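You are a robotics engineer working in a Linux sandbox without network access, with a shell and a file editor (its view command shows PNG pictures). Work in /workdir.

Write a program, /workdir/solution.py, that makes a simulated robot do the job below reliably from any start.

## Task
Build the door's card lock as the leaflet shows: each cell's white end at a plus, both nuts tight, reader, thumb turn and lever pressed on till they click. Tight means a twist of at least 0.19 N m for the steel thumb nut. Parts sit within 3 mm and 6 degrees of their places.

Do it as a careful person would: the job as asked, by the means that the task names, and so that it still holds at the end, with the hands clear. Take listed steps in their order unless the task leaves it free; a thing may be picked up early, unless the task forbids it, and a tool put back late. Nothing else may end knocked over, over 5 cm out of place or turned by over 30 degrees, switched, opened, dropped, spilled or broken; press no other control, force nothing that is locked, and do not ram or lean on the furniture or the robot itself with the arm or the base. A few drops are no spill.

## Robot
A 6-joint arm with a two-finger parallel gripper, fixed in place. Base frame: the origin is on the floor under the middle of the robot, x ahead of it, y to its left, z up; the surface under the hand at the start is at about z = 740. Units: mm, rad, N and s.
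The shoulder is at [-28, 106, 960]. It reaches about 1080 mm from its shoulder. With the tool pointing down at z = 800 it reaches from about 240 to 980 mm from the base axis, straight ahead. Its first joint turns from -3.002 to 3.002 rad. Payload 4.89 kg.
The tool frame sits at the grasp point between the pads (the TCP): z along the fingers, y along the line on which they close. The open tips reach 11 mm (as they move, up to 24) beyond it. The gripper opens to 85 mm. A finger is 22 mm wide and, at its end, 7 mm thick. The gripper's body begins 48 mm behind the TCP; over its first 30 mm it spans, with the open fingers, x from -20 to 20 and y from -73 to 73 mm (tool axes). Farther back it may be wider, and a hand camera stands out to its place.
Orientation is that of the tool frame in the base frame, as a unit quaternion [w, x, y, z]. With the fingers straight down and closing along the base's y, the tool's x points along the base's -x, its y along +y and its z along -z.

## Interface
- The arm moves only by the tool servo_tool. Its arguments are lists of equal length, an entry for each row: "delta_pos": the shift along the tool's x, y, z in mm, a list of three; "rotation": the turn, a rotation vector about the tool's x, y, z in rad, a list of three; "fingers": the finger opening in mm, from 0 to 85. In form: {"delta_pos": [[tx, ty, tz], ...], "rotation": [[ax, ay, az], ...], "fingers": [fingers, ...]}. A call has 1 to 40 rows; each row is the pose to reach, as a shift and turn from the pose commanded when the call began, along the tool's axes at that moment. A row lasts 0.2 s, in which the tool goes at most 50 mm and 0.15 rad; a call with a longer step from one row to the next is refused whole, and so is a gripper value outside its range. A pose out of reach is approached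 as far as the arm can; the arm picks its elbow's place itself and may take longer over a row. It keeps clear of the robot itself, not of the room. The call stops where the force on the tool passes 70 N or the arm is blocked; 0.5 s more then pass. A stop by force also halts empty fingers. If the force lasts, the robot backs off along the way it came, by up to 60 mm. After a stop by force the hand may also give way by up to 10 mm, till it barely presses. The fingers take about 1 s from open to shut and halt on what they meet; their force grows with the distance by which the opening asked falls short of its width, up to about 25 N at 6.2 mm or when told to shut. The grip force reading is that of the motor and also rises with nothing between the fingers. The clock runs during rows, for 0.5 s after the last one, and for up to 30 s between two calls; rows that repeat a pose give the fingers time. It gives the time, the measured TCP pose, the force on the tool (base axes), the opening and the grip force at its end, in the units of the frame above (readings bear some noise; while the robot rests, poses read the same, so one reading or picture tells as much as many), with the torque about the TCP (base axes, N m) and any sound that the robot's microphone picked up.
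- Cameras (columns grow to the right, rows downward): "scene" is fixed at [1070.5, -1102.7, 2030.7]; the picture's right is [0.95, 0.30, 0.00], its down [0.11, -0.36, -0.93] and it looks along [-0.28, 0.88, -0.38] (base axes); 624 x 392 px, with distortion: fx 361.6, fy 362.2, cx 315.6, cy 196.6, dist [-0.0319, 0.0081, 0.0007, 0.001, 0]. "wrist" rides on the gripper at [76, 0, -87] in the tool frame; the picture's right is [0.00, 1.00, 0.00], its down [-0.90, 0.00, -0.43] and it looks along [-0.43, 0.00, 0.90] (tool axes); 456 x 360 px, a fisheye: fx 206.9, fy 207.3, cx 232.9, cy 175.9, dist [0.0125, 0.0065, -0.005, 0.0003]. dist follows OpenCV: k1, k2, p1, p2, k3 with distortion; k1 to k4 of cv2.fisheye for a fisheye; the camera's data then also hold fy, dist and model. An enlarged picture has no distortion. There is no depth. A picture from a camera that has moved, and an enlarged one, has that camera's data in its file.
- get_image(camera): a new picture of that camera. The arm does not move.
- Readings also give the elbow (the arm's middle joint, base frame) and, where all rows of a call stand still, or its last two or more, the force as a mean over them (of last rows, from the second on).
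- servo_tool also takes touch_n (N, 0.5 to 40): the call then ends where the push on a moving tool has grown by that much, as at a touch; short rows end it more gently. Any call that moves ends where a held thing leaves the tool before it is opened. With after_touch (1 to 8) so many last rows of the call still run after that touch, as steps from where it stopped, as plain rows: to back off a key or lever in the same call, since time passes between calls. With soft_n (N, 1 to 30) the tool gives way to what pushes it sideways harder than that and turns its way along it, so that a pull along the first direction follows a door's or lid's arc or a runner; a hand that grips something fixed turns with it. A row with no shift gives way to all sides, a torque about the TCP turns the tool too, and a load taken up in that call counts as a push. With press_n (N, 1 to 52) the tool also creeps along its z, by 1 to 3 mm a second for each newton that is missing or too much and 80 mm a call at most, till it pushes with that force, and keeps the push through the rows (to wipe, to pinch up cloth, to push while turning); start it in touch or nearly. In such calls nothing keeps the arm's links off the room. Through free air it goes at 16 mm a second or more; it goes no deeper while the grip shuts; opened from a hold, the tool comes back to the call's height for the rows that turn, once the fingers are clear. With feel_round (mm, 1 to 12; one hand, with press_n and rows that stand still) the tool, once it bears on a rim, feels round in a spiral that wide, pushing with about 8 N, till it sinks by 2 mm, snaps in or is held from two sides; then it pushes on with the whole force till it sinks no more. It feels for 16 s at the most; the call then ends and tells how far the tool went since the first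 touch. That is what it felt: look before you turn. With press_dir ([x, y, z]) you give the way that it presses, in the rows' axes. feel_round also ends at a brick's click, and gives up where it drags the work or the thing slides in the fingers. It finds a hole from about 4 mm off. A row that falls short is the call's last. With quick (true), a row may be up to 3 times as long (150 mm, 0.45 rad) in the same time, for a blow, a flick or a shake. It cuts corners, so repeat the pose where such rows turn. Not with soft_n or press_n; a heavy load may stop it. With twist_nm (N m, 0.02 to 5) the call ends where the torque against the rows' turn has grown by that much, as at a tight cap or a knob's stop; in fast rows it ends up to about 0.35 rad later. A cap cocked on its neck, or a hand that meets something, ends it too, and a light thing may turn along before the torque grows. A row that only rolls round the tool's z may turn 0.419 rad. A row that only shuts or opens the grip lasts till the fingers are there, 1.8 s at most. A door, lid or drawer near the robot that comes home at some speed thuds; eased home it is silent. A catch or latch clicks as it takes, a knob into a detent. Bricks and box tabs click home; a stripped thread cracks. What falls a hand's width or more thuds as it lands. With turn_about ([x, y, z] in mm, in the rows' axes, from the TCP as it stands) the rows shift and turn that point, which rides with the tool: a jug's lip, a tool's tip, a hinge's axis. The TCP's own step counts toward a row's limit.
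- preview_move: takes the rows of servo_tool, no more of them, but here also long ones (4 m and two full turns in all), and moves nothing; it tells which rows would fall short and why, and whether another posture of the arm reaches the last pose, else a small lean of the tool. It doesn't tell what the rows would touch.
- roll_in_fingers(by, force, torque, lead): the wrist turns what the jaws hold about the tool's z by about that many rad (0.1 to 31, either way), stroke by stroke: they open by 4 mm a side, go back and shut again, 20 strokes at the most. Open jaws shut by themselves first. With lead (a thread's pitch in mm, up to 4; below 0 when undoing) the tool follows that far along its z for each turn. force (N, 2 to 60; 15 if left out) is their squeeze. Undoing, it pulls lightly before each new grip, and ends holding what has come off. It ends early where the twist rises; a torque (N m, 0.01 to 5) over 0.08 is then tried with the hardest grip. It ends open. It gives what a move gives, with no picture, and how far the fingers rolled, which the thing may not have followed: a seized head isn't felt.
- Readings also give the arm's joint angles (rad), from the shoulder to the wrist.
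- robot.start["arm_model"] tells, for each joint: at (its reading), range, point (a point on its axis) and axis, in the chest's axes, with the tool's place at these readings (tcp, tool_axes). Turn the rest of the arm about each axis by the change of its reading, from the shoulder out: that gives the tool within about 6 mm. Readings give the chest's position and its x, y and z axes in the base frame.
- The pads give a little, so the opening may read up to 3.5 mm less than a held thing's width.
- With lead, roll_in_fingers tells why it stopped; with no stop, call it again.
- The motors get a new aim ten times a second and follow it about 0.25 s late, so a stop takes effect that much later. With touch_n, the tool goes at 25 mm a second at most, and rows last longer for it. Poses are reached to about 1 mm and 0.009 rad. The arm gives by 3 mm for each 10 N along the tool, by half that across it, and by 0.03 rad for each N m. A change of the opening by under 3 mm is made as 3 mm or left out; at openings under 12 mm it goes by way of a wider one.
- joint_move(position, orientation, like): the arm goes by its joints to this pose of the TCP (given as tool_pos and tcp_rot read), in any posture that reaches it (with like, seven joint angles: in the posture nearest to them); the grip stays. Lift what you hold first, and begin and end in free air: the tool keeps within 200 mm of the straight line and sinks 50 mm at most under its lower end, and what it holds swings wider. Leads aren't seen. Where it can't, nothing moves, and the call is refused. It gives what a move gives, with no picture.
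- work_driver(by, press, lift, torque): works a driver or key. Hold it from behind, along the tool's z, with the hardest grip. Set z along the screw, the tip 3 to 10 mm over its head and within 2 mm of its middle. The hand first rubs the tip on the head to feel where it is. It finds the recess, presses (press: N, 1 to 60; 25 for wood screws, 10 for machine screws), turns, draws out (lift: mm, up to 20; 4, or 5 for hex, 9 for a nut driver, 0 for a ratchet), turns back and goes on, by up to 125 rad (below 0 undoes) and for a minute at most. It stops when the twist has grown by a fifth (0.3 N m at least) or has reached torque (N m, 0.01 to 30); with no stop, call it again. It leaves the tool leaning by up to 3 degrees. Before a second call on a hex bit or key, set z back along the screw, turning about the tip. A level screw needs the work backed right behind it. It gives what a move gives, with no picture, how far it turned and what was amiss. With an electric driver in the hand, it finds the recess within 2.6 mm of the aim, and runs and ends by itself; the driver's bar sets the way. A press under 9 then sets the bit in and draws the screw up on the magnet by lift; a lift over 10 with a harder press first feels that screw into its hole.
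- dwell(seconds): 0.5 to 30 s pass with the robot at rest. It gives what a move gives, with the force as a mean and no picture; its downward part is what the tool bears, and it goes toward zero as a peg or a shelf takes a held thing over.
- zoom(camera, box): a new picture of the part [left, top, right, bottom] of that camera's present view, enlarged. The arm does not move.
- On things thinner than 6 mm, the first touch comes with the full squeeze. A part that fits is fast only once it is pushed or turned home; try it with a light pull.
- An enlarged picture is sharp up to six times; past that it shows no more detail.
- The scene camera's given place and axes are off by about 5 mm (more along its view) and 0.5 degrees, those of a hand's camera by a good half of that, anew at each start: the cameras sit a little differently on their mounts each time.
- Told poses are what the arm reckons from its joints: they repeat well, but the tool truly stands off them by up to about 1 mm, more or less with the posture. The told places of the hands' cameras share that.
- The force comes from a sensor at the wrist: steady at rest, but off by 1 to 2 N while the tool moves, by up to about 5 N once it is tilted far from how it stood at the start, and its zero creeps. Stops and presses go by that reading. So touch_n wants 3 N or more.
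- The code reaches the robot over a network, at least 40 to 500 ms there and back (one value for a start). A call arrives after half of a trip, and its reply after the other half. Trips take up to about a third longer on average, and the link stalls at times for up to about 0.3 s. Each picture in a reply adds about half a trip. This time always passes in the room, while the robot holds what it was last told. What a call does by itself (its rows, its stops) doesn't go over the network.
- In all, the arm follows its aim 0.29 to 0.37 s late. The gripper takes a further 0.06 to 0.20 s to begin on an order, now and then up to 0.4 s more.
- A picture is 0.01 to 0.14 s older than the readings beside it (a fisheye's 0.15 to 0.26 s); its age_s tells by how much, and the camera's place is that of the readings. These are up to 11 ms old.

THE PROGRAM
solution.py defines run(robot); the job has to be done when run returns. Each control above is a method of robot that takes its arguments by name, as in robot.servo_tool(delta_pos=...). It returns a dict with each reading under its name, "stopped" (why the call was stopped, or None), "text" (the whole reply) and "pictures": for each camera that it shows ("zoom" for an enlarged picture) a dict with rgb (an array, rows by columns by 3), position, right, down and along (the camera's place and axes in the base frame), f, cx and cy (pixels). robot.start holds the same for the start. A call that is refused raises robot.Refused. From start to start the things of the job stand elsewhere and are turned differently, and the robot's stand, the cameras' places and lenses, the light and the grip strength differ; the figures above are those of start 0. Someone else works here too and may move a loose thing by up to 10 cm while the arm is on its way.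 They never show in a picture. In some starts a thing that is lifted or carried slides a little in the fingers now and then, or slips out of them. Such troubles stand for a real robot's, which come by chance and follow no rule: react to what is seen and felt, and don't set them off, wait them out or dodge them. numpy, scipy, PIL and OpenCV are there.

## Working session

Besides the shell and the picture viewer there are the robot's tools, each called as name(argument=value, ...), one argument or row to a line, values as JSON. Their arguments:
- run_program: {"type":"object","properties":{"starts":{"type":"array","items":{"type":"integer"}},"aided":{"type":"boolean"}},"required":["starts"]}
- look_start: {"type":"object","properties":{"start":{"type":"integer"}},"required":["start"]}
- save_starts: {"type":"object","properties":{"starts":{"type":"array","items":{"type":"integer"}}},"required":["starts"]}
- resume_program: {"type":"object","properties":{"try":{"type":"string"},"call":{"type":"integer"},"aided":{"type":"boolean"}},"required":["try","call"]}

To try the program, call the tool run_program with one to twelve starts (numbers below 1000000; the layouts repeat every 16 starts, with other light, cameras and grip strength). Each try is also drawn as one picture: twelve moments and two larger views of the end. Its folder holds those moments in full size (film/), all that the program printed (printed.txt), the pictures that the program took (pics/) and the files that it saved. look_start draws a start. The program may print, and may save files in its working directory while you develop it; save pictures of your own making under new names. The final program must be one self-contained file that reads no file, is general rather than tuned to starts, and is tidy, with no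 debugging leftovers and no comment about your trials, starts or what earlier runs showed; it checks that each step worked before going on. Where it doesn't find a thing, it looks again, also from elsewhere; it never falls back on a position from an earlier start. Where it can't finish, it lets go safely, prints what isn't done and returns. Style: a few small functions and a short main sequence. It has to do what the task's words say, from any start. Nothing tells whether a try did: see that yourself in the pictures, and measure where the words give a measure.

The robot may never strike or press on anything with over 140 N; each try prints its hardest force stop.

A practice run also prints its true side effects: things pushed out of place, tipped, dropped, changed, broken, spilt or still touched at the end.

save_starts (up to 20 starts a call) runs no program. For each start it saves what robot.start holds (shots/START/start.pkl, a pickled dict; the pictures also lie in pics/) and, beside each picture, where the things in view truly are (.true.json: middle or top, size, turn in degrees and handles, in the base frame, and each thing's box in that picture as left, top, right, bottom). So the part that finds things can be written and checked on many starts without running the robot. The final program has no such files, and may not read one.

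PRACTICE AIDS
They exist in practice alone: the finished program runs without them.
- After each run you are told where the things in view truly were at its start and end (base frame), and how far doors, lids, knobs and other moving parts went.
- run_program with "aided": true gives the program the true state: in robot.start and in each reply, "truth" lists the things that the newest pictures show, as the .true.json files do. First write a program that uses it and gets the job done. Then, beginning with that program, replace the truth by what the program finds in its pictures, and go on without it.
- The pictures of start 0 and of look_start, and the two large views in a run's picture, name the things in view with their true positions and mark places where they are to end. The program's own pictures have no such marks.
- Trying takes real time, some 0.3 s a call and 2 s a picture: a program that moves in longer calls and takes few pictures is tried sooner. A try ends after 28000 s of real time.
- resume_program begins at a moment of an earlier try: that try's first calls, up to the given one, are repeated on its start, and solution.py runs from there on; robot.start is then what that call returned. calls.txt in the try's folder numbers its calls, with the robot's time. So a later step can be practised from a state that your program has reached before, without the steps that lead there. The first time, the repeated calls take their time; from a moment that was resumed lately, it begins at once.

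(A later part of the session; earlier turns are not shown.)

```bash
cd /workdir && cat dev/p2.py dev/p3.py
```

```text
# ---------------------------------------------------------------- searching

def colour_maps(rgb, wood):
    """How grey, green and yellow each pixel is, beside the colour of the table's wood."""
    r, g, b = np.moveaxis(np.log(rgb + 12), 2, 0)
    warm, leafy = r - b - wood[0], g - r - wood[1]
    green = np.clip((leafy - 0.3) / 0.15, 0, 1) * np.clip((g - b - 0.08) / 0.08, 0, 1)
    return {"green": green, "grey": np.clip((-warm - 0.1) / 0.12, 0, 1) * (1 - green),
            "yellow": np.clip((g - b - wood[0] - wood[1] - 0.15) / 0.2, 0, 1)}


def wood_colour(views):
    logs = np.log(np.vstack([view.rgb[::4, ::4].reshape(-1, 3) for view in views]) + 12)
    tints = np.c_[logs[:, 0] - logs[:, 2], logs[:, 1] - logs[:, 0]]
    return np.median(tints[(tints[:, 0] > 0.2) & (logs[:, 1] > 4)], axis=0)


def plan_view(views, frame, size, grid, colours, wood):
    """Edge directions and colours on the plane of a frame, as the pictures show them together."""
    nx, ny = (np.array(size) / grid / 2).astype(int)
    points = np.stack([*np.meshgrid(np.arange(-nx, nx + 1), np.arange(-ny, ny + 1)), np.zeros((2 * ny + 1, 2 * nx + 1))], 2)
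    points = apply(frame, grid * points.reshape(-1, 3))
    total, weights = 0, 1e-3
    for view in views:
        local = apply(inv(view.camera), points)
        shown = view.shows(local).reshape(2 * ny + 1, -1)
        if not shown.any():
            continue
        coarser = grid * view.lens["f"] / np.median(local[shown.ravel(), 2])
        spots = np.clip(view.pixels(local), -9, 9999).reshape(*shown.shape, 2).astype(np.float32)
        rgb = cv2.remap(cv2.GaussianBlur(view.rgb, (0, 0), max(0.5, 0.4 * coarser)), spots, None,
                        cv2.INTER_LINEAR, borderMode=cv2.BORDER_REPLICATE)
        dy, dx = np.gradient(np.log(rgb + 20), axis=(0, 1))
        strength = (dx * dx + dy * dy).sum(2) + 0.004
        maps = colour_maps(rgb, wood)
        layers = [(dx * dx - dy * dy).sum(2) / strength, 2 * (dx * dy).sum(2) / strength] + [maps[c] for c in colours]
        weight = cv2.distanceTransform(shown.astype(np.uint8), cv2.DIST_L1, 3).clip(0, 40 / grid)[..., None]
        total, weights = total + weight * np.dstack(layers), weights + weight
    return np.float32(total / weights + np.zeros((2 * ny + 1, 2 * nx + 1, 2 + len(colours))))


def template(kind, edges, yaw, grid, half):
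    """What plan_view shows of a thing that is turned by yaw."""
    layers = np.zeros((2 * half + 1, 2 * half + 1, 2 + len(kind.patches)), np.float32)
    turn = spin(yaw)[:2, :2].T
    x, y = np.round(edges[:, :2] @ turn / grid + half).astype(int).T
    angle = 2 * (np.arctan2(edges[:, 4], edges[:, 3]) + yaw)
    np.add.at(layers[..., :2], (y, x), -0.5 * np.c_[np.cos(angle), np.sin(angle)] / len(edges))
    for k, (_, corners) in enumerate(kind.patches):
        inside = cv2.fillPoly(np.zeros(layers.shape[:2], np.uint8), [np.int32((corners @ turn / grid + half) * 16)], 1, shift=4)
        around = cv2.dilate(inside, np.ones((7, 7), np.uint8)) - inside
        layers[..., 2 + k] = 0.5 * (inside / inside.sum() - around / around.sum()) / len(kind.patches)
    return layers


def candidates(kind, views, frame, size, wood, count):
    """The likeliest poses of a thing that stands on the frame's plane, within size round its origin."""
    edges = kind.shape.seen_from(1e5 * UP)
    edges = edges[(np.abs(edges[:, 2] - kind.level) < 7.5) & (np.abs(edges[:, 5]) < 0.5)]
    radius = norm(edges[:, :2], axis=1).max()
    grid = np.clip(radius / 9, 1, 6)
    half = int(radius / grid) + 5
    plan = plan_view(views, frame @ pose(z=kind.level), np.add(size, 2 * half * grid), grid,
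                     [colour for colour, _ in kind.patches], wood)
    span = 2 * PI / kind.symmetry
    yaws = np.linspace(0, span, int(span * radius / grid / 1.5) + 1, endpoint=False)
    best, best_yaw = -1, 0
    for yaw in yaws:
        score = cv2.matchTemplate(plan, template(kind, edges, yaw, grid, half), cv2.TM_CCORR)
        best, best_yaw = np.maximum(best, score), np.where(score > best, yaw, best_yaw)
    found = []
    for _ in range(count):
        row, column = np.unravel_index(best.argmax(), best.shape)
        x, y = (np.array([column, row]) - np.array(best.shape[::-1]) // 2) * grid
        found.append((float(best[row, column]), frame @ pose(x, y) @ spin(best_yaw[row, column])))
        cv2.circle(best, (int(column), int(row)), int(max(min(12, radius), radius / 3) / grid), -1, -1)
    return found


# ---------------------------------------------------------------- the arm

def tip_reach(opening):
    """How far the fingertips stand beyond the TCP."""
    return np.interp(opening, [0, 14, 24, 32, 42, 56, 66, 75, 85], [24.3, 24.6, 24.3, 23.6, 22.4, 19.9, 17.7, 14.9, 11.1])


def hand_boxes(opening):
    """The fingers and the gripper's body as boxes (x size, y size, y middle, z from, z to) in the tool frame."""
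    tip = tip_reach(opening)
    layers = [(22, 7.5, 0, 5), (22, 15, 5, 36), (30, 34, 36, 60)]
    return [(wide, thick, side * (opening + thick) / 2, tip - top, tip - low)
            for wide, thick, low, top in layers for side in (1, -1)] + [(42, 146, 0, -78, -48)]


@lru_cache
def hand_points(opening, fine):
    """Points all over the fingers, the gripper, its camera and the wrist, in the tool frame."""
    boxes = [(0, *box, fine * (1 + k // 2)) for k, box in enumerate(hand_boxes(opening))]
    boxes += [(60, 80, 56, 0, -125, -66, 20), (0, 100, 100, 0, -250, -78, 30)]
    return np.vstack([list(product(*(np.linspace(low, high, int((high - low) / step) + 2) for low, high in
                                     ((x - a / 2, x + a / 2), (y - b / 2, y + b / 2), (z0, z1)))))
                      for x, a, b, y, z0, z1, step in boxes])


@lru_cache
def hand_shape(opening):
    return joined(body(a + 1, b + 1, 0, z0, z1 + 0.5, at=(0, y), step=99).bulk() for a, b, y, z0, z1 in hand_boxes(opening))


class Arm:
    """Moves the tool to poses in the base frame and takes pictures."""
    AXIS, SHOULDER, SIDEWAYS, WRIST, TOOL, STRETCH, ROLL = np.array([60.0, 0, 0]), 960, 134, 100, 242, 806, 2.9

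    def __init__(self, robot):
        self.robot, self.state, self.opening = robot, robot.start, 85.0
        self.lens = robot.start["pictures"]["wrist"]
        self.mount = inv(self.tool) @ told_camera(self.lens)
        self.mount_error, self.aim, self.clicks = np.eye(4), self.tool, 0

    @property
    def tool(self):
        return pose(*self.state["tool_pos"], Rotation.from_quat(np.roll(self.state["tcp_rot"], -1)).as_rotvec())

    def posture(self, tool):
        """The first joint's angle, the wrist's roll and the distance from the shoulder to the wrist."""
        wrist = tool[:3, 3] - self.TOOL * tool[:3, 2] - self.AXIS - self.SHOULDER * UP
        swing = np.arctan2(wrist[1], wrist[0]) - np.arcsin(self.SIDEWAYS / max(norm(wrist[:2]), self.SIDEWAYS))
        sideways = np.array([-np.sin(swing), np.cos(swing), 0])
        outward = unit(np.cross(tool[:3, 2], sideways))
        roll = np.arctan2(outward @ tool[:3, 1], -outward @ tool[:3, 0])
        return swing, roll, norm(wrist - self.SIDEWAYS * sideways - self.WRIST * outward)

    def reaches(self, tool):
        _, roll, stretch = self.posture(tool)
        return abs(roll) < self.ROLL and 200 < stretch < self.STRETCH

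    def call(self, control, **arguments):
        """Runs a control that moves the robot; tells why it stopped, if it did."""
        try:
            self.state = getattr(self.robot, control)(**arguments)
        except self.robot.Refused as refusal:
            raise Trouble(f"a move was refused: {refusal}")
        self.aim = self.tool
        self.clicks += any(line.startswith("heard") and "snap" in line for line in self.state["text"].splitlines())
        return self.state["stopped"]

    def servo(self, poses, **options):
        """Runs rows through these poses. `aim` follows the commanded pose, which the tool reaches only roughly."""
        steps = [inv(self.aim) @ T for T in poses]
        stopped = self.call("servo_tool", delta_pos=[T[:3, 3].tolist() for T in steps],
                            rotation=[turn_of(T).tolist() for T in steps], fingers=[self.opening] * len(steps), **options)
        shift, turn = poses[-1][:3, 3] - self.tool[:3, 3], turn_of(poses[-1] @ inv(self.tool))
        log("      resid", shift, 1000 * turn, bool(self.state["stopped"]), options)
        if "press_n" not in options:
            shift, turn = (np.where(np.abs(d) < 2 * most, d.clip(-most, most), 0) for d, most in ((shift, 0.7), (turn, 0.006)))
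            self.aim = pose(*self.tool[:3, 3] + shift, turn_of(pose(turn=turn) @ self.tool))
        return stopped

    def line(self, start, goal, speed):
        """Poses from start to goal, easing in and out; the wrist rolls the way that keeps it off its stops."""
        (yaw0, lean0), (yaw1, lean1) = yaw_and_lean(start), yaw_and_lean(goal)
        (swing0, roll0, _), (swing1, roll1, _) = self.posture(start), self.posture(goal)
        rough = wrap(swing1 - swing0) - (roll1 - roll0)
        turn = rough + wrap(yaw1 - yaw0 - rough)
        shift = goal[:3, 3] - start[:3, 3]
        count = int(1.3 * max(norm(shift) / speed, (abs(turn) + norm(lean1 - lean0)) / 0.14)) + 1
        times = np.arange(1, count + 1) / count
        return [tool_pose(start[:3, 3] + t * shift, yaw0 + t * turn, lean0 + t * (lean1 - lean0))
                for t in times - 0.25 * np.sin(2 * PI * times) / (2 * PI)]

    def move(self, *goals, speed=48):
        rows, start = [], self.aim
        for goal in goals:
            rows, start = rows + self.line(start, goal, speed), goal
        while rows:
            count = 20 if len(rows) > 38 or norm(turn_of(inv(self.tool) @ rows[min(20, len(rows) - 1)])) > 1.2 else 38
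            part, rows = rows[:count], rows[count:]
            if self.servo(part + part[-1:] * (1 if rows else 2)):
                raise Trouble(self.state["stopped"])

    def look(self, point=None, size=0):
        """A picture of `size` mm round a point, or of all that the hand camera sees."""
        mount = self.mount @ self.mount_error
        if point is None:
            picture = self.robot.get_image(camera="wrist")["pictures"]["wrist"]
        else:
            local = apply(inv(self.tool @ mount), [point])
            half = np.clip(self.lens["f"] * np.arctan(size / 2 / norm(local)), 20, 110)
            middle = np.clip(lens_pixels(self.lens, local)[0], half, np.subtract(self.lens["rgb"].shape[1::-1], half))
            picture = self.robot.zoom(camera="wrist", box=[*(middle - half).tolist(), *(middle + half).tolist()])["pictures"]["zoom"]
        tool = pose(*self.state["tool_pos"], turn_of(told_camera(picture) @ inv(self.mount)))
        return View(picture, tool, tool @ mount, hand_shape(round(self.state["grip_width"])).moved(tool))

    def viewpoints(self, point, distance, yaw=None):
        """Poses from which the camera looks down on a point, the handiest first."""
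        outward = unit((point - self.AXIS) * [1, 1, 0])
        wish = yaw_and_lean(self.tool)[0] if yaw is None else yaw
        ways = sorted(product(np.arange(0, 1.01, 0.1), np.arange(-PI, PI, PI / 8)), key=lambda c: 8 * c[0] + abs(c[1]))
        tools = [tool_pose(point, wish + turn, lean * np.cross(outward, UP)) @ pose(*-self.mount[:3, 3] - distance * UP)
                 for lean, turn in ways]
        tools = [tool for tool in tools if self.reaches(tool)]
        if not tools:
            raise Trouble("there is no place to look from")
        return tools

    def grip(self, opening):
        self.opening = float(opening)
        self.servo([self.aim] * 3)
        return self.state["grip_width"]

    def feel(self, shift, force, step=3.0):
        """Shifts the tool until it touches something; tells whether it did."""
        count = min(int(norm(shift) / step) + 1, 39)
        rows = [pose(*shift * (k + 1) / count) @ self.aim for k in range(count)]
        return bool(self.servo(rows + rows[-1:], touch_n=force))
```

```bash
cd /workdir && cat dev/p4.py dev/p5.py
```

```text
# ---------------------------------------------------------------- the bench

@dataclass(eq=False)
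class Thing:
    kind: Kind
    pose: np.ndarray = None
    fitted: bool = False
    home: np.ndarray = None

    @property
    def middle(self):
        return apply(self.pose, self.kind.middle)


class Bench:
    """Knows where the door and the parts are."""
    STOCK = {COVER: 1, READER: 1, HOLDER: 1, REST: 1, LEVER: 1, CASSETTE: 1, BOARD: 1, MOTOR: 1, BUSH: 1, NUT: 2, TURN: 1, CELL: 4}

    def __init__(self, arm):
        self.arm, self.things, self.door, self.wood = arm, [], None, None
        self.held, self.in_hand, self.places = None, None, []

    @property
    def table(self):
        return self.door.pose[2, 3] - DOOR.stand

    def solids(self, point, within, *but):
        return joined(t.kind.shape.bulk().moved(t.pose) for t in self.things
                      if t not in but and norm(t.middle - point) < t.kind.radius + within)

    def level(self, point, height):
        """A frame with the door's axes, at a height over the table."""
        return pose(*point[:2], self.table + height) @ spin(heading(self.door.pose))

    def guesses(self, thing, views, frame, size, count):
        """Fitted poses for a thing as (merit, support, pose), the best first, where nothing else is known to lie."""
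        found, kind = [], thing.kind
        for score, guess in candidates(kind, views, frame, size, self.wood, count):
            near = sorted(views, key=lambda v: norm(v.pixels(apply(inv(v.camera) @ guess, [kind.middle])) - 228))
            for way in (0, PI) if kind is COVER else (0,):
                T, support = self.refit(thing, guess @ spin(way), near[:1 + (kind.radius > 60)])
                if not self.taken(thing, T):
                    found.append((score + support, support, T))
        return sorted(found, key=lambda f: -f[0])

    def taken(self, thing, T):
        """Whether something else fills that place."""
        column = apply(T, thing.kind.middle) + np.outer(np.arange(0, 30, 5), UP)
        return any(t.kind.shape.distance(apply(inv(t.pose), column)) < 0
                   for t in self.things if t is not thing and t.kind not in (REST, RACK))

    def refit(self, thing, guess, views, looseness=1.0):
        """Fits a thing near a guess: flat where it has room to stand, else at any height and tilt."""
        kind = thing.kind
        around = self.solids(apply(guess, kind.middle), kind.radius + 60, thing)
        foot = apply(guess, kind.shape.edges[::3, :3]) * [1, 1, 0] + (self.table + 2) * UP
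        if around.distance(foot) > -0.5 or (kind.stand and guess[2, 3] < self.table + kind.stand + 3):
            guess = pose(*guess[:2, 3], self.table + kind.stand) @ spin(heading(guess))
            slack = (5, 5, 0.3, 0.006, 0.006, 0.15)
        else:
            slack = (5, 5, 3, 0.002 if kind is CELL else 0.1, 0.1, 0.15)
        reach = looseness * np.clip(kind.radius / 6, 3, 12)
        return fit(kind.shape + around.moved(inv(guess)), guess, views, slack, reach)[:2]

    def find_door(self):
        arm = self.arm
        bearing = np.arctan2(*(arm.tool[:3, 3] - arm.AXIS)[1::-1])
        views = []
        for swing in (0, -0.7, 0.7, -1.4, 1.4, -2.1, 2.1):
            ahead = pose(*arm.AXIS) @ spin(bearing + swing) @ pose(620, 0, TABLE + DOOR.stand)
            arm.move(arm.viewpoints(ahead[:3, 3], 400, bearing + swing)[0])
            views.append(arm.look())
            self.wood = wood_colour(views)
            for score, guess in candidates(DOOR, views[-1:], ahead, (700, 1000), self.wood, 2):
                if score < 0.45 and len(views) < 4:
                    break
                arm.move(arm.viewpoints(guess[:3, 3], 400)[0])
                close = [arm.look(guess[:3, 3], 440)]
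                guess = candidates(DOOR, close, guess, (120, 120), self.wood, 1)[0][1]
                T, support, _ = max((fit(DOOR.shape, guess @ spin(way), close, (8, 8, 6, 0.005, 0.005, 0.05), 12)
                                     for way in (0, PI)), key=lambda f: f[1])
                log("door", swing, score, support, T[:3, 3])
                if support > 0.6:
                    self.door = Thing(DOOR, pose(*T[:3, 3]) @ spin(heading(T)), True)
                    self.things.append(self.door)
                    return close
        raise Trouble("the door was not found")

    def calibrate(self, views):
        """Feels the height of the door's plate, then finds how the camera truly sits from views of the door."""
        arm, door = self.arm, self.door.pose
        facing = heading(door) + PI / 2
        spot = apply(door, [(LEVER_AT + TURN_AT) / 2, 0, tip_reach(0)])
        arm.opening = 0
        arm.move(tool_pose(spot + 100 * UP, facing), tool_pose(spot + 20 * UP, facing))
        if not arm.feel(-45 * UP, 4):
            raise Trouble("the door's plate was not felt")
        door[2, 3] = arm.tool[2, 3] - tip_reach(0)
        arm.opening = 60
        arm.move(raised(arm.aim, 70))
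        for u, distance, turn in ((110, 190, 0), (40, 190, 1.6), (0, 360, 1.6), (0, 360, -1.6), (-40, 190, -1.6), (-100, 190, 0)):
            arm.move(arm.viewpoints(apply(door, [u, 0, 0]), distance, facing + turn)[0])
            views.append(arm.look(apply(door, [u, 0, 0]), 0.8 * distance))
        self.door.pose, support, arm.mount_error = fit(
            DOOR.shape, door, views, (6, 6, 0.05, 0.001, 0.001, 0.02), 14, (3, 3, 6, 0.005, 0.005, 0.005))
        log("calib", support, self.door.pose[:3, 3], turn_of(self.door.pose), arm.mount_error[:3, 3], 1000 * turn_of(arm.mount_error))
        if support < 0.7:
            raise Trouble("the pictures of the door do not agree")

    def overview(self):
        facing = heading(self.door.pose) + PI / 2
        views = []
        for u, v in ((-390, -190), (-390, 100), (-150, 100), (90, 100), (330, 100), (330, -190), (90, -190), (-150, -190)):
            point = apply(self.door.pose, [u, v, -DOOR.stand])
            self.travel(self.arm.viewpoints(point, 430, facing)[0])
            views.append(self.arm.look(point, 350))
        return views

    def search(self, thing, views, count):
        frame = self.level(apply(self.door.pose, [-30, -30, 0]), thing.kind.stand)
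        return self.guesses(thing, views, frame, (1000, 600), count)

    def survey(self):
        views = self.overview()
        behind = self.level(apply(self.door.pose, [0, 160, 0]), 0)
        for _, _, T in self.guesses(Thing(LEAFLET), views, behind, (400, 180), 3)[:1]:
            self.things.append(Thing(LEAFLET, T))
        for kind, number in self.STOCK.items():
            found = self.search(Thing(kind), views, 2 * number + 5)
            for thing in [Thing(kind, self.door.pose) for _ in range(number)]:
                for merit, support, T in [f for f in found if not self.taken(thing, f[2])][:1]:
                    log("survey", kind.name, merit, support, apply(inv(self.door.pose), T[:3, 3]))
                    thing.pose = T
                self.things.append(thing)
                found = [f for f in found if f[2] is not thing.pose]
        self.places = [t.middle for t in self.things]
        lever, = self.loose(LEVER)
        self.locate(lever)
        rack = lever.pose @ pose(-ON_RACK[LEVER], 0, -LEVER.stand)
        self.things += [Thing(RACK, rack)] + [Thing(k, rack @ pose(ON_RACK[k], 0, k.stand)) for k in (LONG, SHORT)]

    def loose(self, kind):
        return [t for t in self.things if t.kind is kind and not t.fitted]

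    def free_places(self, thing):
        """Poses for a thing on the table, between the places where things lay: within easy reach, with room all round."""
        spots = [(a + b) / 2 for a, b in product(self.places, repeat=2) if a[0] <= b[0]]
        spots = [spot for spot in spots if 380 < norm((spot - self.arm.AXIS)[:2]) < 780]
        foot = thing.kind.shape.edges[::4, :3] * [1, 1, 0] + 2 * UP
        ranked = []
        for spot, way in product(spots, range(4)):
            T = self.level(spot, 0) @ spin(way * PI / 2)
            gap = self.solids(spot, thing.kind.radius + 60, thing).distance(apply(T, foot))
            if gap > 12:
                ranked.append((norm(spot - thing.middle) - 12 * min(gap, 50), spot, T))
        ranked.sort(key=lambda r: r[0])
        return [T @ spin(turn) for _, _, T in ranked[:16] for turn in ((0, PI / 4) if thing.kind.radius < 40 else (0,))]

    def travel(self, goal):
        """Goes up, over and down, just high enough to pass everything."""
        arm = self.arm
        points = hand_points(round(max(arm.opening, arm.state["grip_width"])), 12)
        if self.held:
            points = np.vstack([points, apply(self.in_hand, self.held.kind.shape.edges[::5, :3])])
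        for height in np.arange(45, 330, 15):
            ends = [raised(T, max(0, self.table + height - apply(T, points)[:, 2].min())) for T in (arm.aim, goal)]
            if all(self.solids(T[:3, 3], 230, self.held).distance(apply(T, points)) > 10 for T in arm.line(*ends, 30)):
                break
        arm.move(*ends, goal)

    def look_down(self, point, distance, size, yaw=None):
        points = hand_points(self.arm.opening, 12)
        for tool in self.arm.viewpoints(point, distance, yaw):
            if self.solids(tool[:3, 3], 230).distance(apply(tool, points)) > 15:
                self.travel(tool)
                return self.arm.look(point, size)
        raise Trouble("there is no room to look from")

    def inspect(self, thing, guess, yaw=None):
        """Looks closely for a thing near a guess; gives the picture if it is there."""
        kind, middle = thing.kind, apply(guess, thing.kind.middle)
        view = self.look_down(middle, max(200 + self.table + 60 - middle[2], 2 * kind.radius), 2 * kind.radius + 60, yaw)
        T, support = self.refit(thing, guess, [view])
        log("inspect", kind.name, support, (inv(guess) @ T)[:3, 3])
        if support < 0.75:
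            frame = self.level(guess[:2, 3], guess[2, 3] - self.table)
            for _, other_support, other in self.guesses(thing, [view], frame, (50, 50), 3)[:1]:
                log("   again", other_support, (inv(guess) @ other)[:3, 3])
                if other_support > support:
                    T, support = other, other_support
        if support > 0.5:
            thing.pose = T
            return view

    def locate(self, thing, yaw=None):
        """Finds a loose thing: where it was, round that place, or anywhere on the bench."""
        def guesses():
            yield thing.pose
            view = self.look_down(thing.middle, 420, 350)
            frame = self.level(thing.pose[:2, 3], thing.kind.stand)
            yield from (T for _, _, T in self.guesses(thing, [view], frame, (260, 260), 6)[:2])
            yield from (T for _, _, T in self.search(thing, self.overview(), 9)[:4])

        for guess in guesses():
            view = self.inspect(thing, guess, yaw)
            if view:
                return view
        raise Trouble(f"the {thing.kind.name} was not found")


# ---------------------------------------------------------------- picking

@dataclass
class Grasp:
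    cost: float
    tool: np.ndarray         # the tool's pose in the thing's frame
    width: float
    rough: bool = False      # good for carrying, but not for fitting
    seat: np.ndarray = None  # where the thing is then taken


@lru_cache
def grasps_of(kind):
    """All the ways to hold a kind of thing, the cheapest first."""
    ways, grasps = np.lcm(kind.symmetry, 2), []
    for (rank, (angle, width, tips, side)), way, lean, higher in product(
            enumerate(kind.grips), range(ways), np.arange(-6, 7) * 0.12, (0, 1.5)):
        corner = side - 7 * np.clip(lean / 0.24, -1, 1)
        tool = (pose(z=tips + higher + (11 - abs(corner)) * abs(np.sin(lean))) @ spin(angle - PI / 2 + 2 * PI * way / ways)
                @ DOWN @ pose(turn=(0, lean, 0)) @ pose(-corner, 0, -tip_reach(width)))
        rough = (abs(lean) > 0.25 and not kind.stand) or (kind is CELL and angle != 0)
        grasps.append(Grasp(0.3 * rank + 10 * abs(lean) + 4 * higher, tool, width, rough))
    return sorted(grasps, key=lambda g: g.cost)


def room(bench, thing, tool, opening):
    """How far the hand stays from everything but the thing."""
    points = apply(tool, hand_points(opening, 3))
    if points[:, 2].min() < bench.table + 0.5 or not (bench.arm.reaches(tool) and bench.arm.reaches(raised(tool, 100))):
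        return -1
    return bench.solids(tool[:3, 3], 200, thing).distance(points)


def unseen(bench, thing, tool):
    """The share of a thing that others hide from the camera as the hand comes down on it."""
    eye = (raised(tool, 25) @ bench.arm.mount)[:3, 3]
    return bench.solids(thing.middle, 80, thing).hides(apply(thing.pose, thing.kind.shape.edges[::4, :3]), eye).mean()


def choose_grasp(bench, thing, seats, rough=False):
    """The grasp with most room and least lean that serves both where the thing lies and at one of the seats."""
    best = Grasp(np.inf, None, None)
    for grasp in grasps_of(thing.kind):
        if grasp.cost > best.cost:
            break
        tool = thing.pose @ grasp.tool
        here = room(bench, thing, tool, grasp.width + 9) if rough or not grasp.rough else -1
        if here < 0.7:
            continue
        picking = grasp.cost + max(0, 4 - here) + 4 * unseen(bench, thing, tool)
        for seat in seats:
            rolls = [abs(bench.arm.posture(T)[1]) for T in (tool, seat @ grasp.tool)]
            cost = picking + 0.1 * sum(rolls) + max(0, max(rolls) - 2.5)
            if cost < best.cost:
                there = room(bench, thing, raised(seat, 4.5) @ grasp.tool, grasp.width + 5)
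                cost += max(0, 2 - there)
                if there > 0.3 and cost < best.cost:
                    best = Grasp(cost, grasp.tool, grasp.width, grasp.rough, seat)
    return best if best.width else None


def pick(bench, thing, grasp, overhead):
    arm, kind = bench.arm, thing.kind
    arm.opening = grasp.width + 9
    above = kind.height - apply(grasp.tool, [0, 0, tip_reach(grasp.width)])[2] + 15
    bench.travel(raised(thing.pose @ grasp.tool, above))
    view = arm.look(thing.middle, 2 * kind.radius + 25)
    T, _ = bench.refit(thing, thing.pose, [overhead, view])
    support = fit(kind.shape + bench.solids(thing.middle, 80, thing).moved(inv(T)), T, [view], (0.3,) * 3 + (0.003,) * 3, 0)[1]
    log("pregrasp", kind.name, support, (inv(thing.pose) @ T)[:3, 3], "z", T[2, 3] - bench.table, "tilt", np.degrees(np.arccos(T[2, 2])))
    if support < 0.4 and unseen(bench, thing, thing.pose @ grasp.tool) < 0.7:
        raise Trouble(f"the {kind.name} is not where it was")
    thing.pose = thing.home = T
    goal = T @ grasp.tool
    arm.move(raised(goal, above - 8))
    if arm.feel(goal[:3, 3] - arm.aim[:3, 3], 5) and arm.tool[2, 3] > goal[2, 3] + 1.5:
        raise Trouble(f"the fingers met something beside the {kind.name}")
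    width = arm.grip(0)
    log("   grip", width, grasp.width, arm.state["force"], (inv(goal) @ arm.tool)[:3, 3])
    if not grasp.width - 4 < width < grasp.width + 2:
        raise Trouble(f"the {kind.name} is not in the fingers")
    bench.held, bench.in_hand = thing, inv(arm.tool) @ T
    bench.in_hand[1, 3] = inv(grasp.tool)[1, 3]
    arm.move(raised(arm.aim, 40), speed=20)
    check_hold(bench)


def check_hold(bench):
    """Measures how the held thing sits in the fingers; gives the picture."""
    arm, kind = bench.arm, bench.held.kind
    middle = apply(arm.tool @ bench.in_hand, kind.middle)
    view = arm.look(middle, 2 * kind.radius + 30)
    shape = kind.shape.moved(bench.in_hand) + bench.solids(middle, 80, bench.held).moved(inv(view.tool))
    T, support, _ = fit(shape, view.tool, [view], (0.3, 0.5, 0.2, 0.01, 0.005, 0.03), 2)
    log("   hold", support, (inv(view.tool) @ T)[:3, 3], np.degrees(turn_of(inv(view.tool) @ T)), arm.state["grip_width"])
    if support < 0.6 or norm(T[:3, 3] - view.tool[:3, 3]) > 1:
        slid, slid_support, _ = fit(shape, view.tool, [view], (3, 0.5, 3, 0.03, 0.1, 0.05), 5)
        log("   slid?", slid_support, (inv(view.tool) @ slid)[:3, 3], np.degrees(turn_of(inv(view.tool) @ slid)))
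        if slid_support > support + 0.2:
            T, support = slid, slid_support
    if support < 0.3:
        raise Trouble(f"the {kind.name} is not seen in the fingers")
    bench.in_hand = inv(view.tool) @ T @ bench.in_hand
    return view


# ---------------------------------------------------------------- placing

@dataclass
class Step:
    kind: Kind
    at: np.ndarray        # the seat in the host's frame
    entry: float          # how far over its seat the part first meets its place
    rest: float           # how far over its seat it may be let go
    finish: callable = None
    host: Kind = DOOR
    nudges: tuple = (0,)  # shifts along the part that are tried before feeling round


def drift(bench, view, hidden_by, host=DOOR):
    """The small shift that takes the host, or the door with all that is on it, to where a picture shows it."""
    door = bench.door.pose
    lock = joined([(t.kind.shape if host in (DOOR, t.kind) else t.kind.shape.bulk()).moved(t.pose)
                   for t in bench.things if t.fitted] + [hidden_by.bulk()]).moved(inv(door))
    T, support, _ = fit(lock, door, [view], (1, 1, 0.4, 0.001, 0.001, 0.003), 2)
    log("   drift", support, (inv(door) @ T)[:3, 3], np.degrees(turn_of(inv(door) @ T)[2]))
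    return T @ inv(door) if support > 0.4 else np.eye(4)


def height_over(kind, T, seat):
    """How far the highest side of a thing stands over its seat."""
    points = kind.shape.edges[::5, :3]
    return (apply(T, points) - apply(seat, points))[:, 2].max()


def insert(bench, step, seat):
    """Lowers the held thing into its seat, aiming by the camera and feeling for the hole where it is stopped."""
    arm, kind = bench.arm, step.kind

    def aim():
        view = check_hold(bench)
        return drift(bench, view, kind.shape.moved(view.tool @ bench.in_hand), step.host) @ seat

    def miss():
        T = inv(goal) @ arm.tool @ bench.in_hand
        log("   miss", T[:3, 3], np.degrees(turn_of(T)), arm.state["force"], arm.state["clock"])
        return T[:3, 3]

    bench.travel(raised(seat, step.entry + 10) @ inv(bench.in_hand))
    goal = aim()
    for attempt, nudge in enumerate(step.nudges + (0, 0, 0)):
        arm.move(raised(goal @ pose(nudge), step.entry + 3) @ inv(bench.in_hand), speed=10)
        for _ in range(3):
            arm.feel(-(miss()[2] + 1) * UP, 4, 1.5)
            stopped_at = miss()[2]
            if stopped_at > step.rest and attempt >= len(step.nudges) - 1:
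                log("   feel round")
                arm.servo([arm.aim] * 3, press_n=9, feel_round=2.5, press_dir=(-arm.tool[2, :3]).tolist())
            if not step.rest < miss()[2] < stopped_at - 1.5:
                break
        goal = aim()
        log("   height", height_over(kind, arm.tool @ bench.in_hand, goal))
        if height_over(kind, arm.tool @ bench.in_hand, goal) < step.rest + 0.8:
            return
        arm.move(raised(arm.aim, step.entry + 3 - miss()[2]), speed=10)
    raise Trouble(f"the {kind.name} does not go into its place")


def release(bench):
    arm, thing = bench.arm, bench.held
    thing.pose, bench.held = arm.tool @ bench.in_hand, None
    arm.grip(arm.state["grip_width"] + 6)
    arm.move(raised(arm.aim, 45), speed=25)


def verify(bench, thing, seat):
    """Looks whether a thing that was let go sits in its seat; in doubt, from other sides too."""
    arm, kind = bench.arm, thing.kind
    middle, size, yaw = apply(seat, kind.middle), 2 * kind.radius + 60, yaw_and_lean(arm.tool)[0]
    around = bench.solids(middle, 100, thing).moved(inv(seat))
    views = []
    for turn in (0, 1.6, -1.6):
        view = bench.look_down(middle, max(190, size), size, yaw + turn) if turn else arm.look(middle, size)
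        view.camera = inv(drift(bench, view, kind.shape.moved(seat))) @ view.camera
        views.append(view)
        slack = (1, 1, 2, 0.002 if kind is CELL else 0.05, 0.05, 0.05)
        thing.pose, support, _ = max((fit(kind.shape + around, seat @ spin(way), views, slack, 3)
                                      for way in ((0, 0.17, -0.17) if kind is NUT else (0,))), key=lambda f: f[1])
        miss = inv(seat) @ thing.pose
        log("   verify", support, miss[:3, 3], np.degrees(turn_of(miss)), height_over(kind, thing.pose, seat))
        if support > 0.45 and norm(miss[:2, 3]) < 2.5 and height_over(kind, thing.pose, seat) < 1.7:
            thing.pose, thing.fitted = seat @ pose(*miss[:2, 3]) @ spin(heading(miss)), True
            return
    raise Trouble(f"the {kind.name} does not sit in its place")
```

```bash
cd /workdir && cat dev/p6.py dev/p9.py dev/e6.py dev/e7.py dev/mk.sh dev/mont.py dev/io2.py dev/t11.py; ls runs; ls runs/024_start7 runs/024_start7/* | head -80
```

```text
def set_down(bench, seat):
    """Puts the held thing on the table, or back into the block that it stood in."""
    arm, kind = bench.arm, bench.held.kind
    if kind.stand:
        insert(bench, Step(kind, np.eye(4), 24, 3), seat)
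    else:
        bench.travel(raised(seat, 12) @ inv(bench.in_hand))
        check_hold(bench)
        arm.move(raised(seat, 7) @ inv(bench.in_hand), speed=10)
        arm.feel(-12 * UP, 4, 1.5)
    release(bench)


def tighten(bench, step, seat):
    """Screws the held nut down until the twist at the wrist is well over what counts as tight."""
    arm, nut = bench.arm, bench.held
    start, stopped = arm.tool[2, 3], None
    nut.pose, bench.held, arm.opening = arm.tool @ bench.in_hand, None, 40.0
    for _ in range(6):
        stopped = arm.call("roll_in_fingers", by=31, force=15, torque=NUT_TWIST, lead=1)
        log("   rolled", start - arm.tool[2, 3], arm.state["text"].split("fingers rolled")[-1].replace("\n", " "))
        if stopped or start - arm.tool[2, 3] > 8:
            break
    arm.move(raised(arm.aim, 45), speed=25)
    if "torque asked" not in (stopped or ""):
        raise Trouble("the nut does not come tight")


def press_home(bench, step, seat):
    """Presses the held part on until it clicks."""
    arm = bench.arm
    for force in (14, 19, 24):
        if not arm.clicks:
            arm.feel(-(force / 3 + 4) * UP, force, 0.7)
            log("   pressed", force, arm.clicks, (inv(seat) @ arm.tool @ bench.in_hand)[:3, 3], arm.state["force"])
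    if not arm.clicks and not arm.feel(6 * UP, 4, 0.5):
        raise Trouble(f"the {step.kind.name} does not click")
    release(bench)


# ---------------------------------------------------------------- the job

NUT_TWIST = 0.3
STEPS = [
    Step(LONG, pose(LEVER_AT, 0, -30), 30, 3),
    Step(SHORT, pose(TURN_AT, 0, -30), 30, 3),
    Step(MOTOR, pose(MOTOR_AT, 0, -6.8), 7, 2),
    Step(CASSETTE, pose(LEVER_AT), 45, 2),
    Step(HOLDER, pose(HOLDER_AT, 0, -6.8), 7, 4.5),
    Step(BOARD, pose(BOARD_AT, 0, 3.2), 8, 2),
    *[Step(CELL, pose(u, 0, 3.1) @ spin(side * PI / 2), 7, 4.5, host=HOLDER, nudges=(0, 0.7, -0.7, 0))
      for u, side in zip(SLOTS, PLUS_SIDE)],
    Step(COVER, pose(z=-10), 29, 2),
    *[Step(NUT, pose(u, 0, 19), 13, 8.5, tighten) for u in STUDS],
    Step(BUSH, pose(LEVER_AT, 0, 19), 26, 2),
    Step(READER, pose(HOLDER_AT, 0, 16), 3, 2.1, press_home),
    Step(TURN, pose(TURN_AT, 0, 19), 13, 3, press_home),
    Step(LEVER, pose(LEVER_AT, 0, 27), 18, 3, press_home),
]


def seats_of(bench, step):
    host = next(t for t in bench.things if t.kind is step.host)
    return [host.pose @ step.at @ spin(2 * PI * k / step.kind.symmetry) for k in range(step.kind.symmetry)]


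def handiest(bench, step):
    """The loose part of a step's kind that is easiest to take."""
    def cost(thing):
        grasp = choose_grasp(bench, thing, seats_of(bench, step))
        return grasp.cost if grasp else 1e3
    things = bench.loose(step.kind)
    return min(things, key=cost) if len(things) > 1 else things[0]


def take(bench, thing, seats):
    """Picks a part up and gives its seat. A part that lies awkwardly is first moved to a better place."""
    for _ in range(3):
        view = bench.locate(thing)
        grasp = choose_grasp(bench, thing, seats)
        if grasp:
            log("grasp", inv(grasp.tool)[:3, 3], "lean", norm(yaw_and_lean(thing.pose @ grasp.tool)[1]), "cost", grasp.cost)
            pick(bench, thing, grasp, view)
            return grasp.seat
        grasp = choose_grasp(bench, thing, bench.free_places(thing), rough=True)
        if not grasp:
            break
        log("RELOCATE", inv(grasp.tool)[:3, 3], "lean", norm(yaw_and_lean(thing.pose @ grasp.tool)[1]), grasp.seat[:3, 3])
        pick(bench, thing, grasp, view)
        set_down(bench, grasp.seat)
    raise Trouble(f"there is no way to take the {thing.kind.name}")


def clear_hand(bench):
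    """After trouble: puts back what the hand still holds, and lifts it clear."""
    arm, thing = bench.arm, bench.held
    if thing and arm.state["grip_width"] > 3:
        try:
            arm.move(raised(arm.aim, 30), speed=15)
            return set_down(bench, thing.home)
        except Trouble as trouble:
            log("   clear", trouble)
            arm.feel(-100 * UP, 4)
    if thing:
        thing.pose, bench.held = bench.level((arm.tool @ bench.in_hand)[:2, 3], thing.kind.stand), None
    arm.grip(min(85, max(arm.opening, arm.state["grip_width"] + 6)))
    arm.move(raised(arm.aim, 45), speed=25)


def do(bench, step):
    """Fits one part, trying again after trouble."""
    thing = handiest(bench, step)
    for attempt in range(6):
        try:
            seat = take(bench, thing, seats_of(bench, step))
            bench.arm.clicks = 0
            insert(bench, step, seat)
            if step.finish:
                step.finish(bench, step, seat)
            else:
                release(bench)
            return verify(bench, thing, seat)
        except Trouble as trouble:
            print(f"{step.kind.name}, try {attempt + 1}: {trouble}")
            log("TROUBLE", trouble, "call", bench.arm.robot.calls)
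            log.after_trouble(bench, thing, trouble)
            clear_hand(bench)
    raise Trouble(f"the {step.kind.name} could not be fitted")


def log(*a):
    np.set_printoptions(precision=2, suppress=True, linewidth=200)
    open("log.txt", "a").write(" ".join(f"{x:.2f}" if isinstance(x, (float, np.floating)) else str(x) for x in a) + "\n")


class Spy:
    def __init__(self, robot, calls=0):
        self.robot, self.start, self.calls, self.Refused, self.truth = robot, robot.start, calls, robot.Refused, {}

    def __getattr__(self, name):
        def call(**k):
            self.calls += 1
            r = getattr(self.robot, name)(**k)
            if r.get("truth"):
                self.truth = r["truth"]
            t = r["text"]
            extra = [l for l in t.split("\n") if not l.startswith(("clock", "tool_pos", "tcp_rot", "force", "ft_torque", "grip_", "joint", "elbow", "chest", "mean force"))]
            open("texts.txt", "a").write(f"{self.calls} {name} {[(a, b) for a, b in k.items() if a not in ('delta_pos', 'rotation', 'fingers', 'box')]} {r.get('tool_pos')} {r.get('force')} {r.get('ft_torque')} {r.get('grip_width')} {' | '.join(l for l in extra if not l.startswith('joints allow'))[:500] if name not in ('zoom', 'get_image') else ''}\n")
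            return r
        return call


def checkpoint(bench, name, **more):
    import pickle
    arm = bench.arm
    spy = arm.robot
    K = {id(v): k for k, v in globals().items() if isinstance(v, Kind)}
    pickle.dump(dict(calls=spy.calls, state={k: v for k, v in arm.state.items() if k != "pictures"}, lens=arm.lens, mount=arm.mount, mount_error=arm.mount_error, opening=arm.opening, wood=bench.wood,
                     things=[(K[id(t.kind)], t.pose, t.fitted, t.home) for t in bench.things], held=bench.things.index(bench.held) if bench.held else None,
                     in_hand=bench.in_hand, more=more, aim=arm.aim, places=bench.places), open(f"cp_{name}.pkl", "wb"))
    log("CHECKPOINT", name, "call", spy.calls)


def restore(robot, path):
    import pickle
    d = pickle.load(open(path, "rb"))
    arm = Arm.__new__(Arm)
    arm.robot, arm.state, arm.lens, arm.mount, arm.mount_error, arm.opening = Spy(robot, d["calls"]), d["state"], d["lens"], d["mount"], d["mount_error"], d["opening"]
    if "tool_pos" in robot.start:
        arm.state = robot.start
    arm.aim, arm.clicks = d.get("aim", arm.tool), 0
    bench = Bench(arm)
    bench.places = d.get("places", [])
    bench.wood, bench.things = d["wood"], [Thing(globals()[k], *rest) for k, *rest in d["things"]]
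    bench.door, bench.in_hand = bench.things[0], d["in_hand"]
    bench.held = None if d["held"] is None else bench.things[d["held"]]
    return bench, d["more"]


def after_trouble(bench, thing, trouble):
    checkpoint(bench, f"trouble{bench.arm.robot.calls}")
    log("   truth", [(t["name"], t["centre"], t["yaw"], t["tilt"]) for t in bench.arm.robot.truth or [] if thing.kind.name.split()[-1] in t["name"]])


log.after_trouble = after_trouble


def run(robot):
    import time
    bench = Bench(Arm(Spy(robot)))
    try:
        bench.calibrate(bench.find_door())
        bench.survey()
        for n, step in enumerate(STEPS):
            log("cpu", time.process_time(), time.time() % 10000)
            checkpoint(bench, f"{n}")
            do(bench, step)
        bench.arm.move(raised(bench.arm.aim, 100))
        log("ALL DONE")
    except Trouble as t:
        log("GAVE UP", t)
    checkpoint(bench, "end")


def run(robot):
    import pickle
    bench = Bench(Arm(Spy(robot)))
    arm = bench.arm
    bench.calibrate(bench.find_door())
    bench.survey()
    checkpoint(bench, "0")
    rng = np.random.default_rng(int(abs(robot.start["tool_pos"][0]) * 10 + bench.door.pose[0, 3] * 100))
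    spots = [(-160, -52), (-95, -56), (-30, -50), (40, -58), (100, -50), (160, -55), (-178, 10), (176, 0), (-120, 52), (-40, 50), (50, 55), (130, 50), (-95, 10), (20, 0), (85, 15), (-40, -25)]
    rng.shuffle(spots)
    things = [t for k in (LONG, SHORT, LEVER, HOLDER, BOARD, MOTOR, READER, TURN, NUT, CASSETTE, BUSH) for t in bench.loose(k)] + bench.loose(CELL)[:3]
    for n, (thing, (u, v)) in enumerate(zip(things, spots)):
        try:
            seats = [bench.door.pose @ pose(u, v, 45) @ spin(a + rng.uniform(0, 1)) for a in (0, 2, 4)]
            view = bench.locate(thing)
            grasp = choose_grasp(bench, thing, seats)
            if not grasp:
                continue
            pick(bench, thing, grasp, view)
            bench.travel(grasp.seat @ inv(bench.in_hand))
            arm.opening = min(85, grasp.width + 15)
            arm.servo([arm.aim] * 5)
            bench.held = None
            arm.move(raised(arm.aim, 60))
            drop = grasp.seat[:3, 3] * [1, 1, 0] + bench.table * UP
            thing.pose = bench.level(drop, 0)
            views = [bench.look_down(drop, 400, 330)]
            first = {"card reader": "reader", "cell holder": "holder", "lever": "lever", "cell": "green"}.get(thing.kind.name, thing.kind.name)
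            truth = min((t for t in arm.robot.truth if first in t["name"]), key=lambda t: norm(np.array(t["centre"]) - drop))
            c = np.array(truth["centre"])
            for k in range(3):
                bench.look_down.__func__
                off = 65 * np.array([np.cos(k * 2.1), np.sin(k * 2.1), 0])
                bench.travel(arm.viewpoints(c + off, 270)[0])
                views.append(arm.look(c, 2 * thing.kind.radius + 70))
            log("CASE", n, thing.kind.name, (u, v), truth, apply(inv(bench.door.pose), c))
            thing.pose = bench.level(c, 0)
            pickle.dump(dict(index=bench.things.index(thing), truth=truth, drop=drop, views=[(w.lens, w.tool, w.camera, round(arm.state["grip_width"])) for w in views]), open(f"case{n}.pkl", "wb"))
        except (Trouble, ValueError) as t:
            log("TROUBLE", t)
            bench.held = None
            arm.grip(70)
            arm.move(raised(arm.aim, 60))
#!/bin/bash
cd /workdir; cat dev/p[0-9].py > dev/lock.py; cat dev/lock.py $1 > solution.py
import sys,cv2,numpy as np
# mont.py out scale cols rot files...
out,sc,cols,rot=sys.argv[1],float(sys.argv[2]),int(sys.argv[3]),int(sys.argv[4])
ims=[]
for f in sys.argv[5:]:
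    im=cv2.imread(f)
    if rot: im=im[::-1,::-1]
    im=cv2.resize(im,None,fx=sc,fy=sc,interpolation=cv2.INTER_CUBIC if sc>1 else cv2.INTER_AREA)
    cv2.putText(im,f.split('/')[-1][:-4],(3,14),0,0.5,(0,255,255),1)
    ims.append(im)
H=max(i.shape[0] for i in ims);W=max(i.shape[1] for i in ims)
rows=(len(ims)+cols-1)//cols
M=np.zeros((rows*H,cols*W,3),np.uint8)
for k,i in enumerate(ims): M[k//cols*H:k//cols*H+i.shape[0],k%cols*W:k%cols*W+i.shape[1]]=i
cv2.imwrite(out,M)
import json,glob,cv2,numpy as np
def load(f):
    f=f.rsplit('.',1)[0] if f.endswith(('.png','.json')) else f
    c=json.load(open(f+'.json'))
    for k in ('position','right','down','along','dist'):
        if k in c: c[k]=np.array(c[k],float)
    c['rgb']=cv2.imread(f+'.png')[:,:,::-1].copy(); c['file']=f
    return c
def loadall(run,kind='zoom'):
    return [load(f) for f in sorted(glob.glob(f'/workdir/runs/{run}/pics/*_{kind}.png'),key=lambda s:int(s.split('/')[-1].split('_')[0]))]
def tile(ims,cols):
    H=max(i.shape[0] for i in ims);W=max(i.shape[1] for i in ims)
    rows=(len(ims)+cols-1)//cols
    M=np.zeros((rows*H,cols*W,3),np.uint8)
    for k,i in enumerate(ims):
        if i.ndim==2: i=np.dstack([i]*3)
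        M[k//cols*H:k//cols*H+i.shape[0],k%cols*W:k%cols*W+i.shape[1]]=i
    return M
def save(f,rgb): cv2.imwrite('/workdir/pics/'+f,np.ascontiguousarray(rgb[:,:,::-1]) if rgb.ndim==3 else rgb)
def draw(view,shape,T,k=2,im=None,col=(255,0,0)):
    from lock import inv,apply
    if im is None: im=cv2.resize(view.rgb.astype(np.uint8),None,fx=k,fy=k,interpolation=cv2.INTER_CUBIC)
    to=inv(view.camera)@T
    e=shape.seen_from(inv(to)[:3,3]); uv=view.pixels(apply(to,e[:,:3]))
    for x,y in (uv+.5)*k-.5:
        if 0<=x<im.shape[1]-1 and 0<=y<im.shape[0]-1: im[int(round(y)),int(round(x))]=col
    return im
import sys,time,glob; sys.path.insert(0,'/workdir/dev')
from lock import *
np.set_printoptions(precision=2,suppress=True,linewidth=200)
class R: start={}; Refused=Exception
for run,cp,k in (('023_start0','trouble192',CELL),('023_start1','trouble267',CELL),('023_start5','trouble127',HOLDER)):
    b,_=restore(R,f'/workdir/runs/{run}/cp_{cp}.pkl')
    D=inv(b.door.pose)
    print(run,'axis in door',apply(D,[60,0,790]),[(t.kind.name,apply(D,t.pose[:3,3]).round(),round(np.degrees(heading(D@t.pose)))) for t in b.things if t.kind in (LEAFLET,REST)])
    for th in b.loose(k):
        print(' ',apply(D,th.middle),np.degrees(heading(D@th.pose)),'r',norm((th.middle-b.arm.AXIS)[:2]))
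        out=[]
        for g in grasps_of(k):
            tool=th.pose@g.tool; pts=apply(tool,hand_points(g.width+9,3))
            if b.arm.reaches(tool):
                out.append((round(g.width),round(norm(yaw_and_lean(tool)[1]),2),b.arm.reaches(raised(tool,100)),round(pts[:,2].min()-b.table,1),min([(round(t.kind.shape.distance(apply(inv(t.pose),pts)),1),t.kind.name) for t in b.things if t is not th])))
        print('   ',len(out),sorted(set(out),key=lambda o:-min(o[3],o[4][0]))[:6])
002_start1
003_start7
004_start7
005_start7
006_start7
007_start7
008_start7
009_start7
010_start7
011_start0
011_start1
012_start1
012_start2
012_start3
012_start4
012_start5
012_start6
012_start7
012_start8
013_start7
014_start7
015_start7
016_start7
017_start7
018_start7
019_start7
020_start7
021_start7
022_start7
023_start0
023_start1
023_start2
023_start3
023_start4
023_start5
024_start3
024_start6
024_start7
runs/024_start7/calls.txt
runs/024_start7/case0.pkl
runs/024_start7/case1.pkl
runs/024_start7/case10.pkl
runs/024_start7/case11.pkl
runs/024_start7/case12.pkl
runs/024_start7/case13.pkl
runs/024_start7/case14.pkl
runs/024_start7/case3.pkl
runs/024_start7/case4.pkl
runs/024_start7/case5.pkl
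runs/024_start7/case6.pkl
runs/024_start7/case8.pkl
runs/024_start7/case9.pkl
runs/024_start7/cp_0.pkl
runs/024_start7/film.png
runs/024_start7/log.txt
runs/024_start7/printed.txt
runs/024_start7/solution.py
runs/024_start7/texts.txt

runs/024_start7:
calls.txt
case0.pkl
case1.pkl
case10.pkl
case11.pkl
case12.pkl
case13.pkl
case14.pkl
case3.pkl
case4.pkl
case5.pkl
case6.pkl
case8.pkl
case9.pkl
cp_0.pkl
film
film.png
log.txt
pics
printed.txt
solution.py
texts.txt

runs/024_start7/film:
00_0s.png
01_29s.png
02_58s.png
03_89s.png
04_151s.png
05_194s.png
06_260s.png
07_327s.png
08_405s.png
09_504s.png
10_622s.png
11_739s.png

runs/024_start7/pics:
000_scene.json
000_scene.png
000_wrist.json
000_wrist.png
002_wrist.json
002_wrist.png
005_zoom.json
005_zoom.png
012_zoom.json
012_zoom.png
015_zoom.json
015_zoom.png
017_zoom.json
017_zoom.png
021_zoom.json
021_zoom.png
024_zoom.json
024_zoom.png
027_zoom.json
027_zoom.png
```

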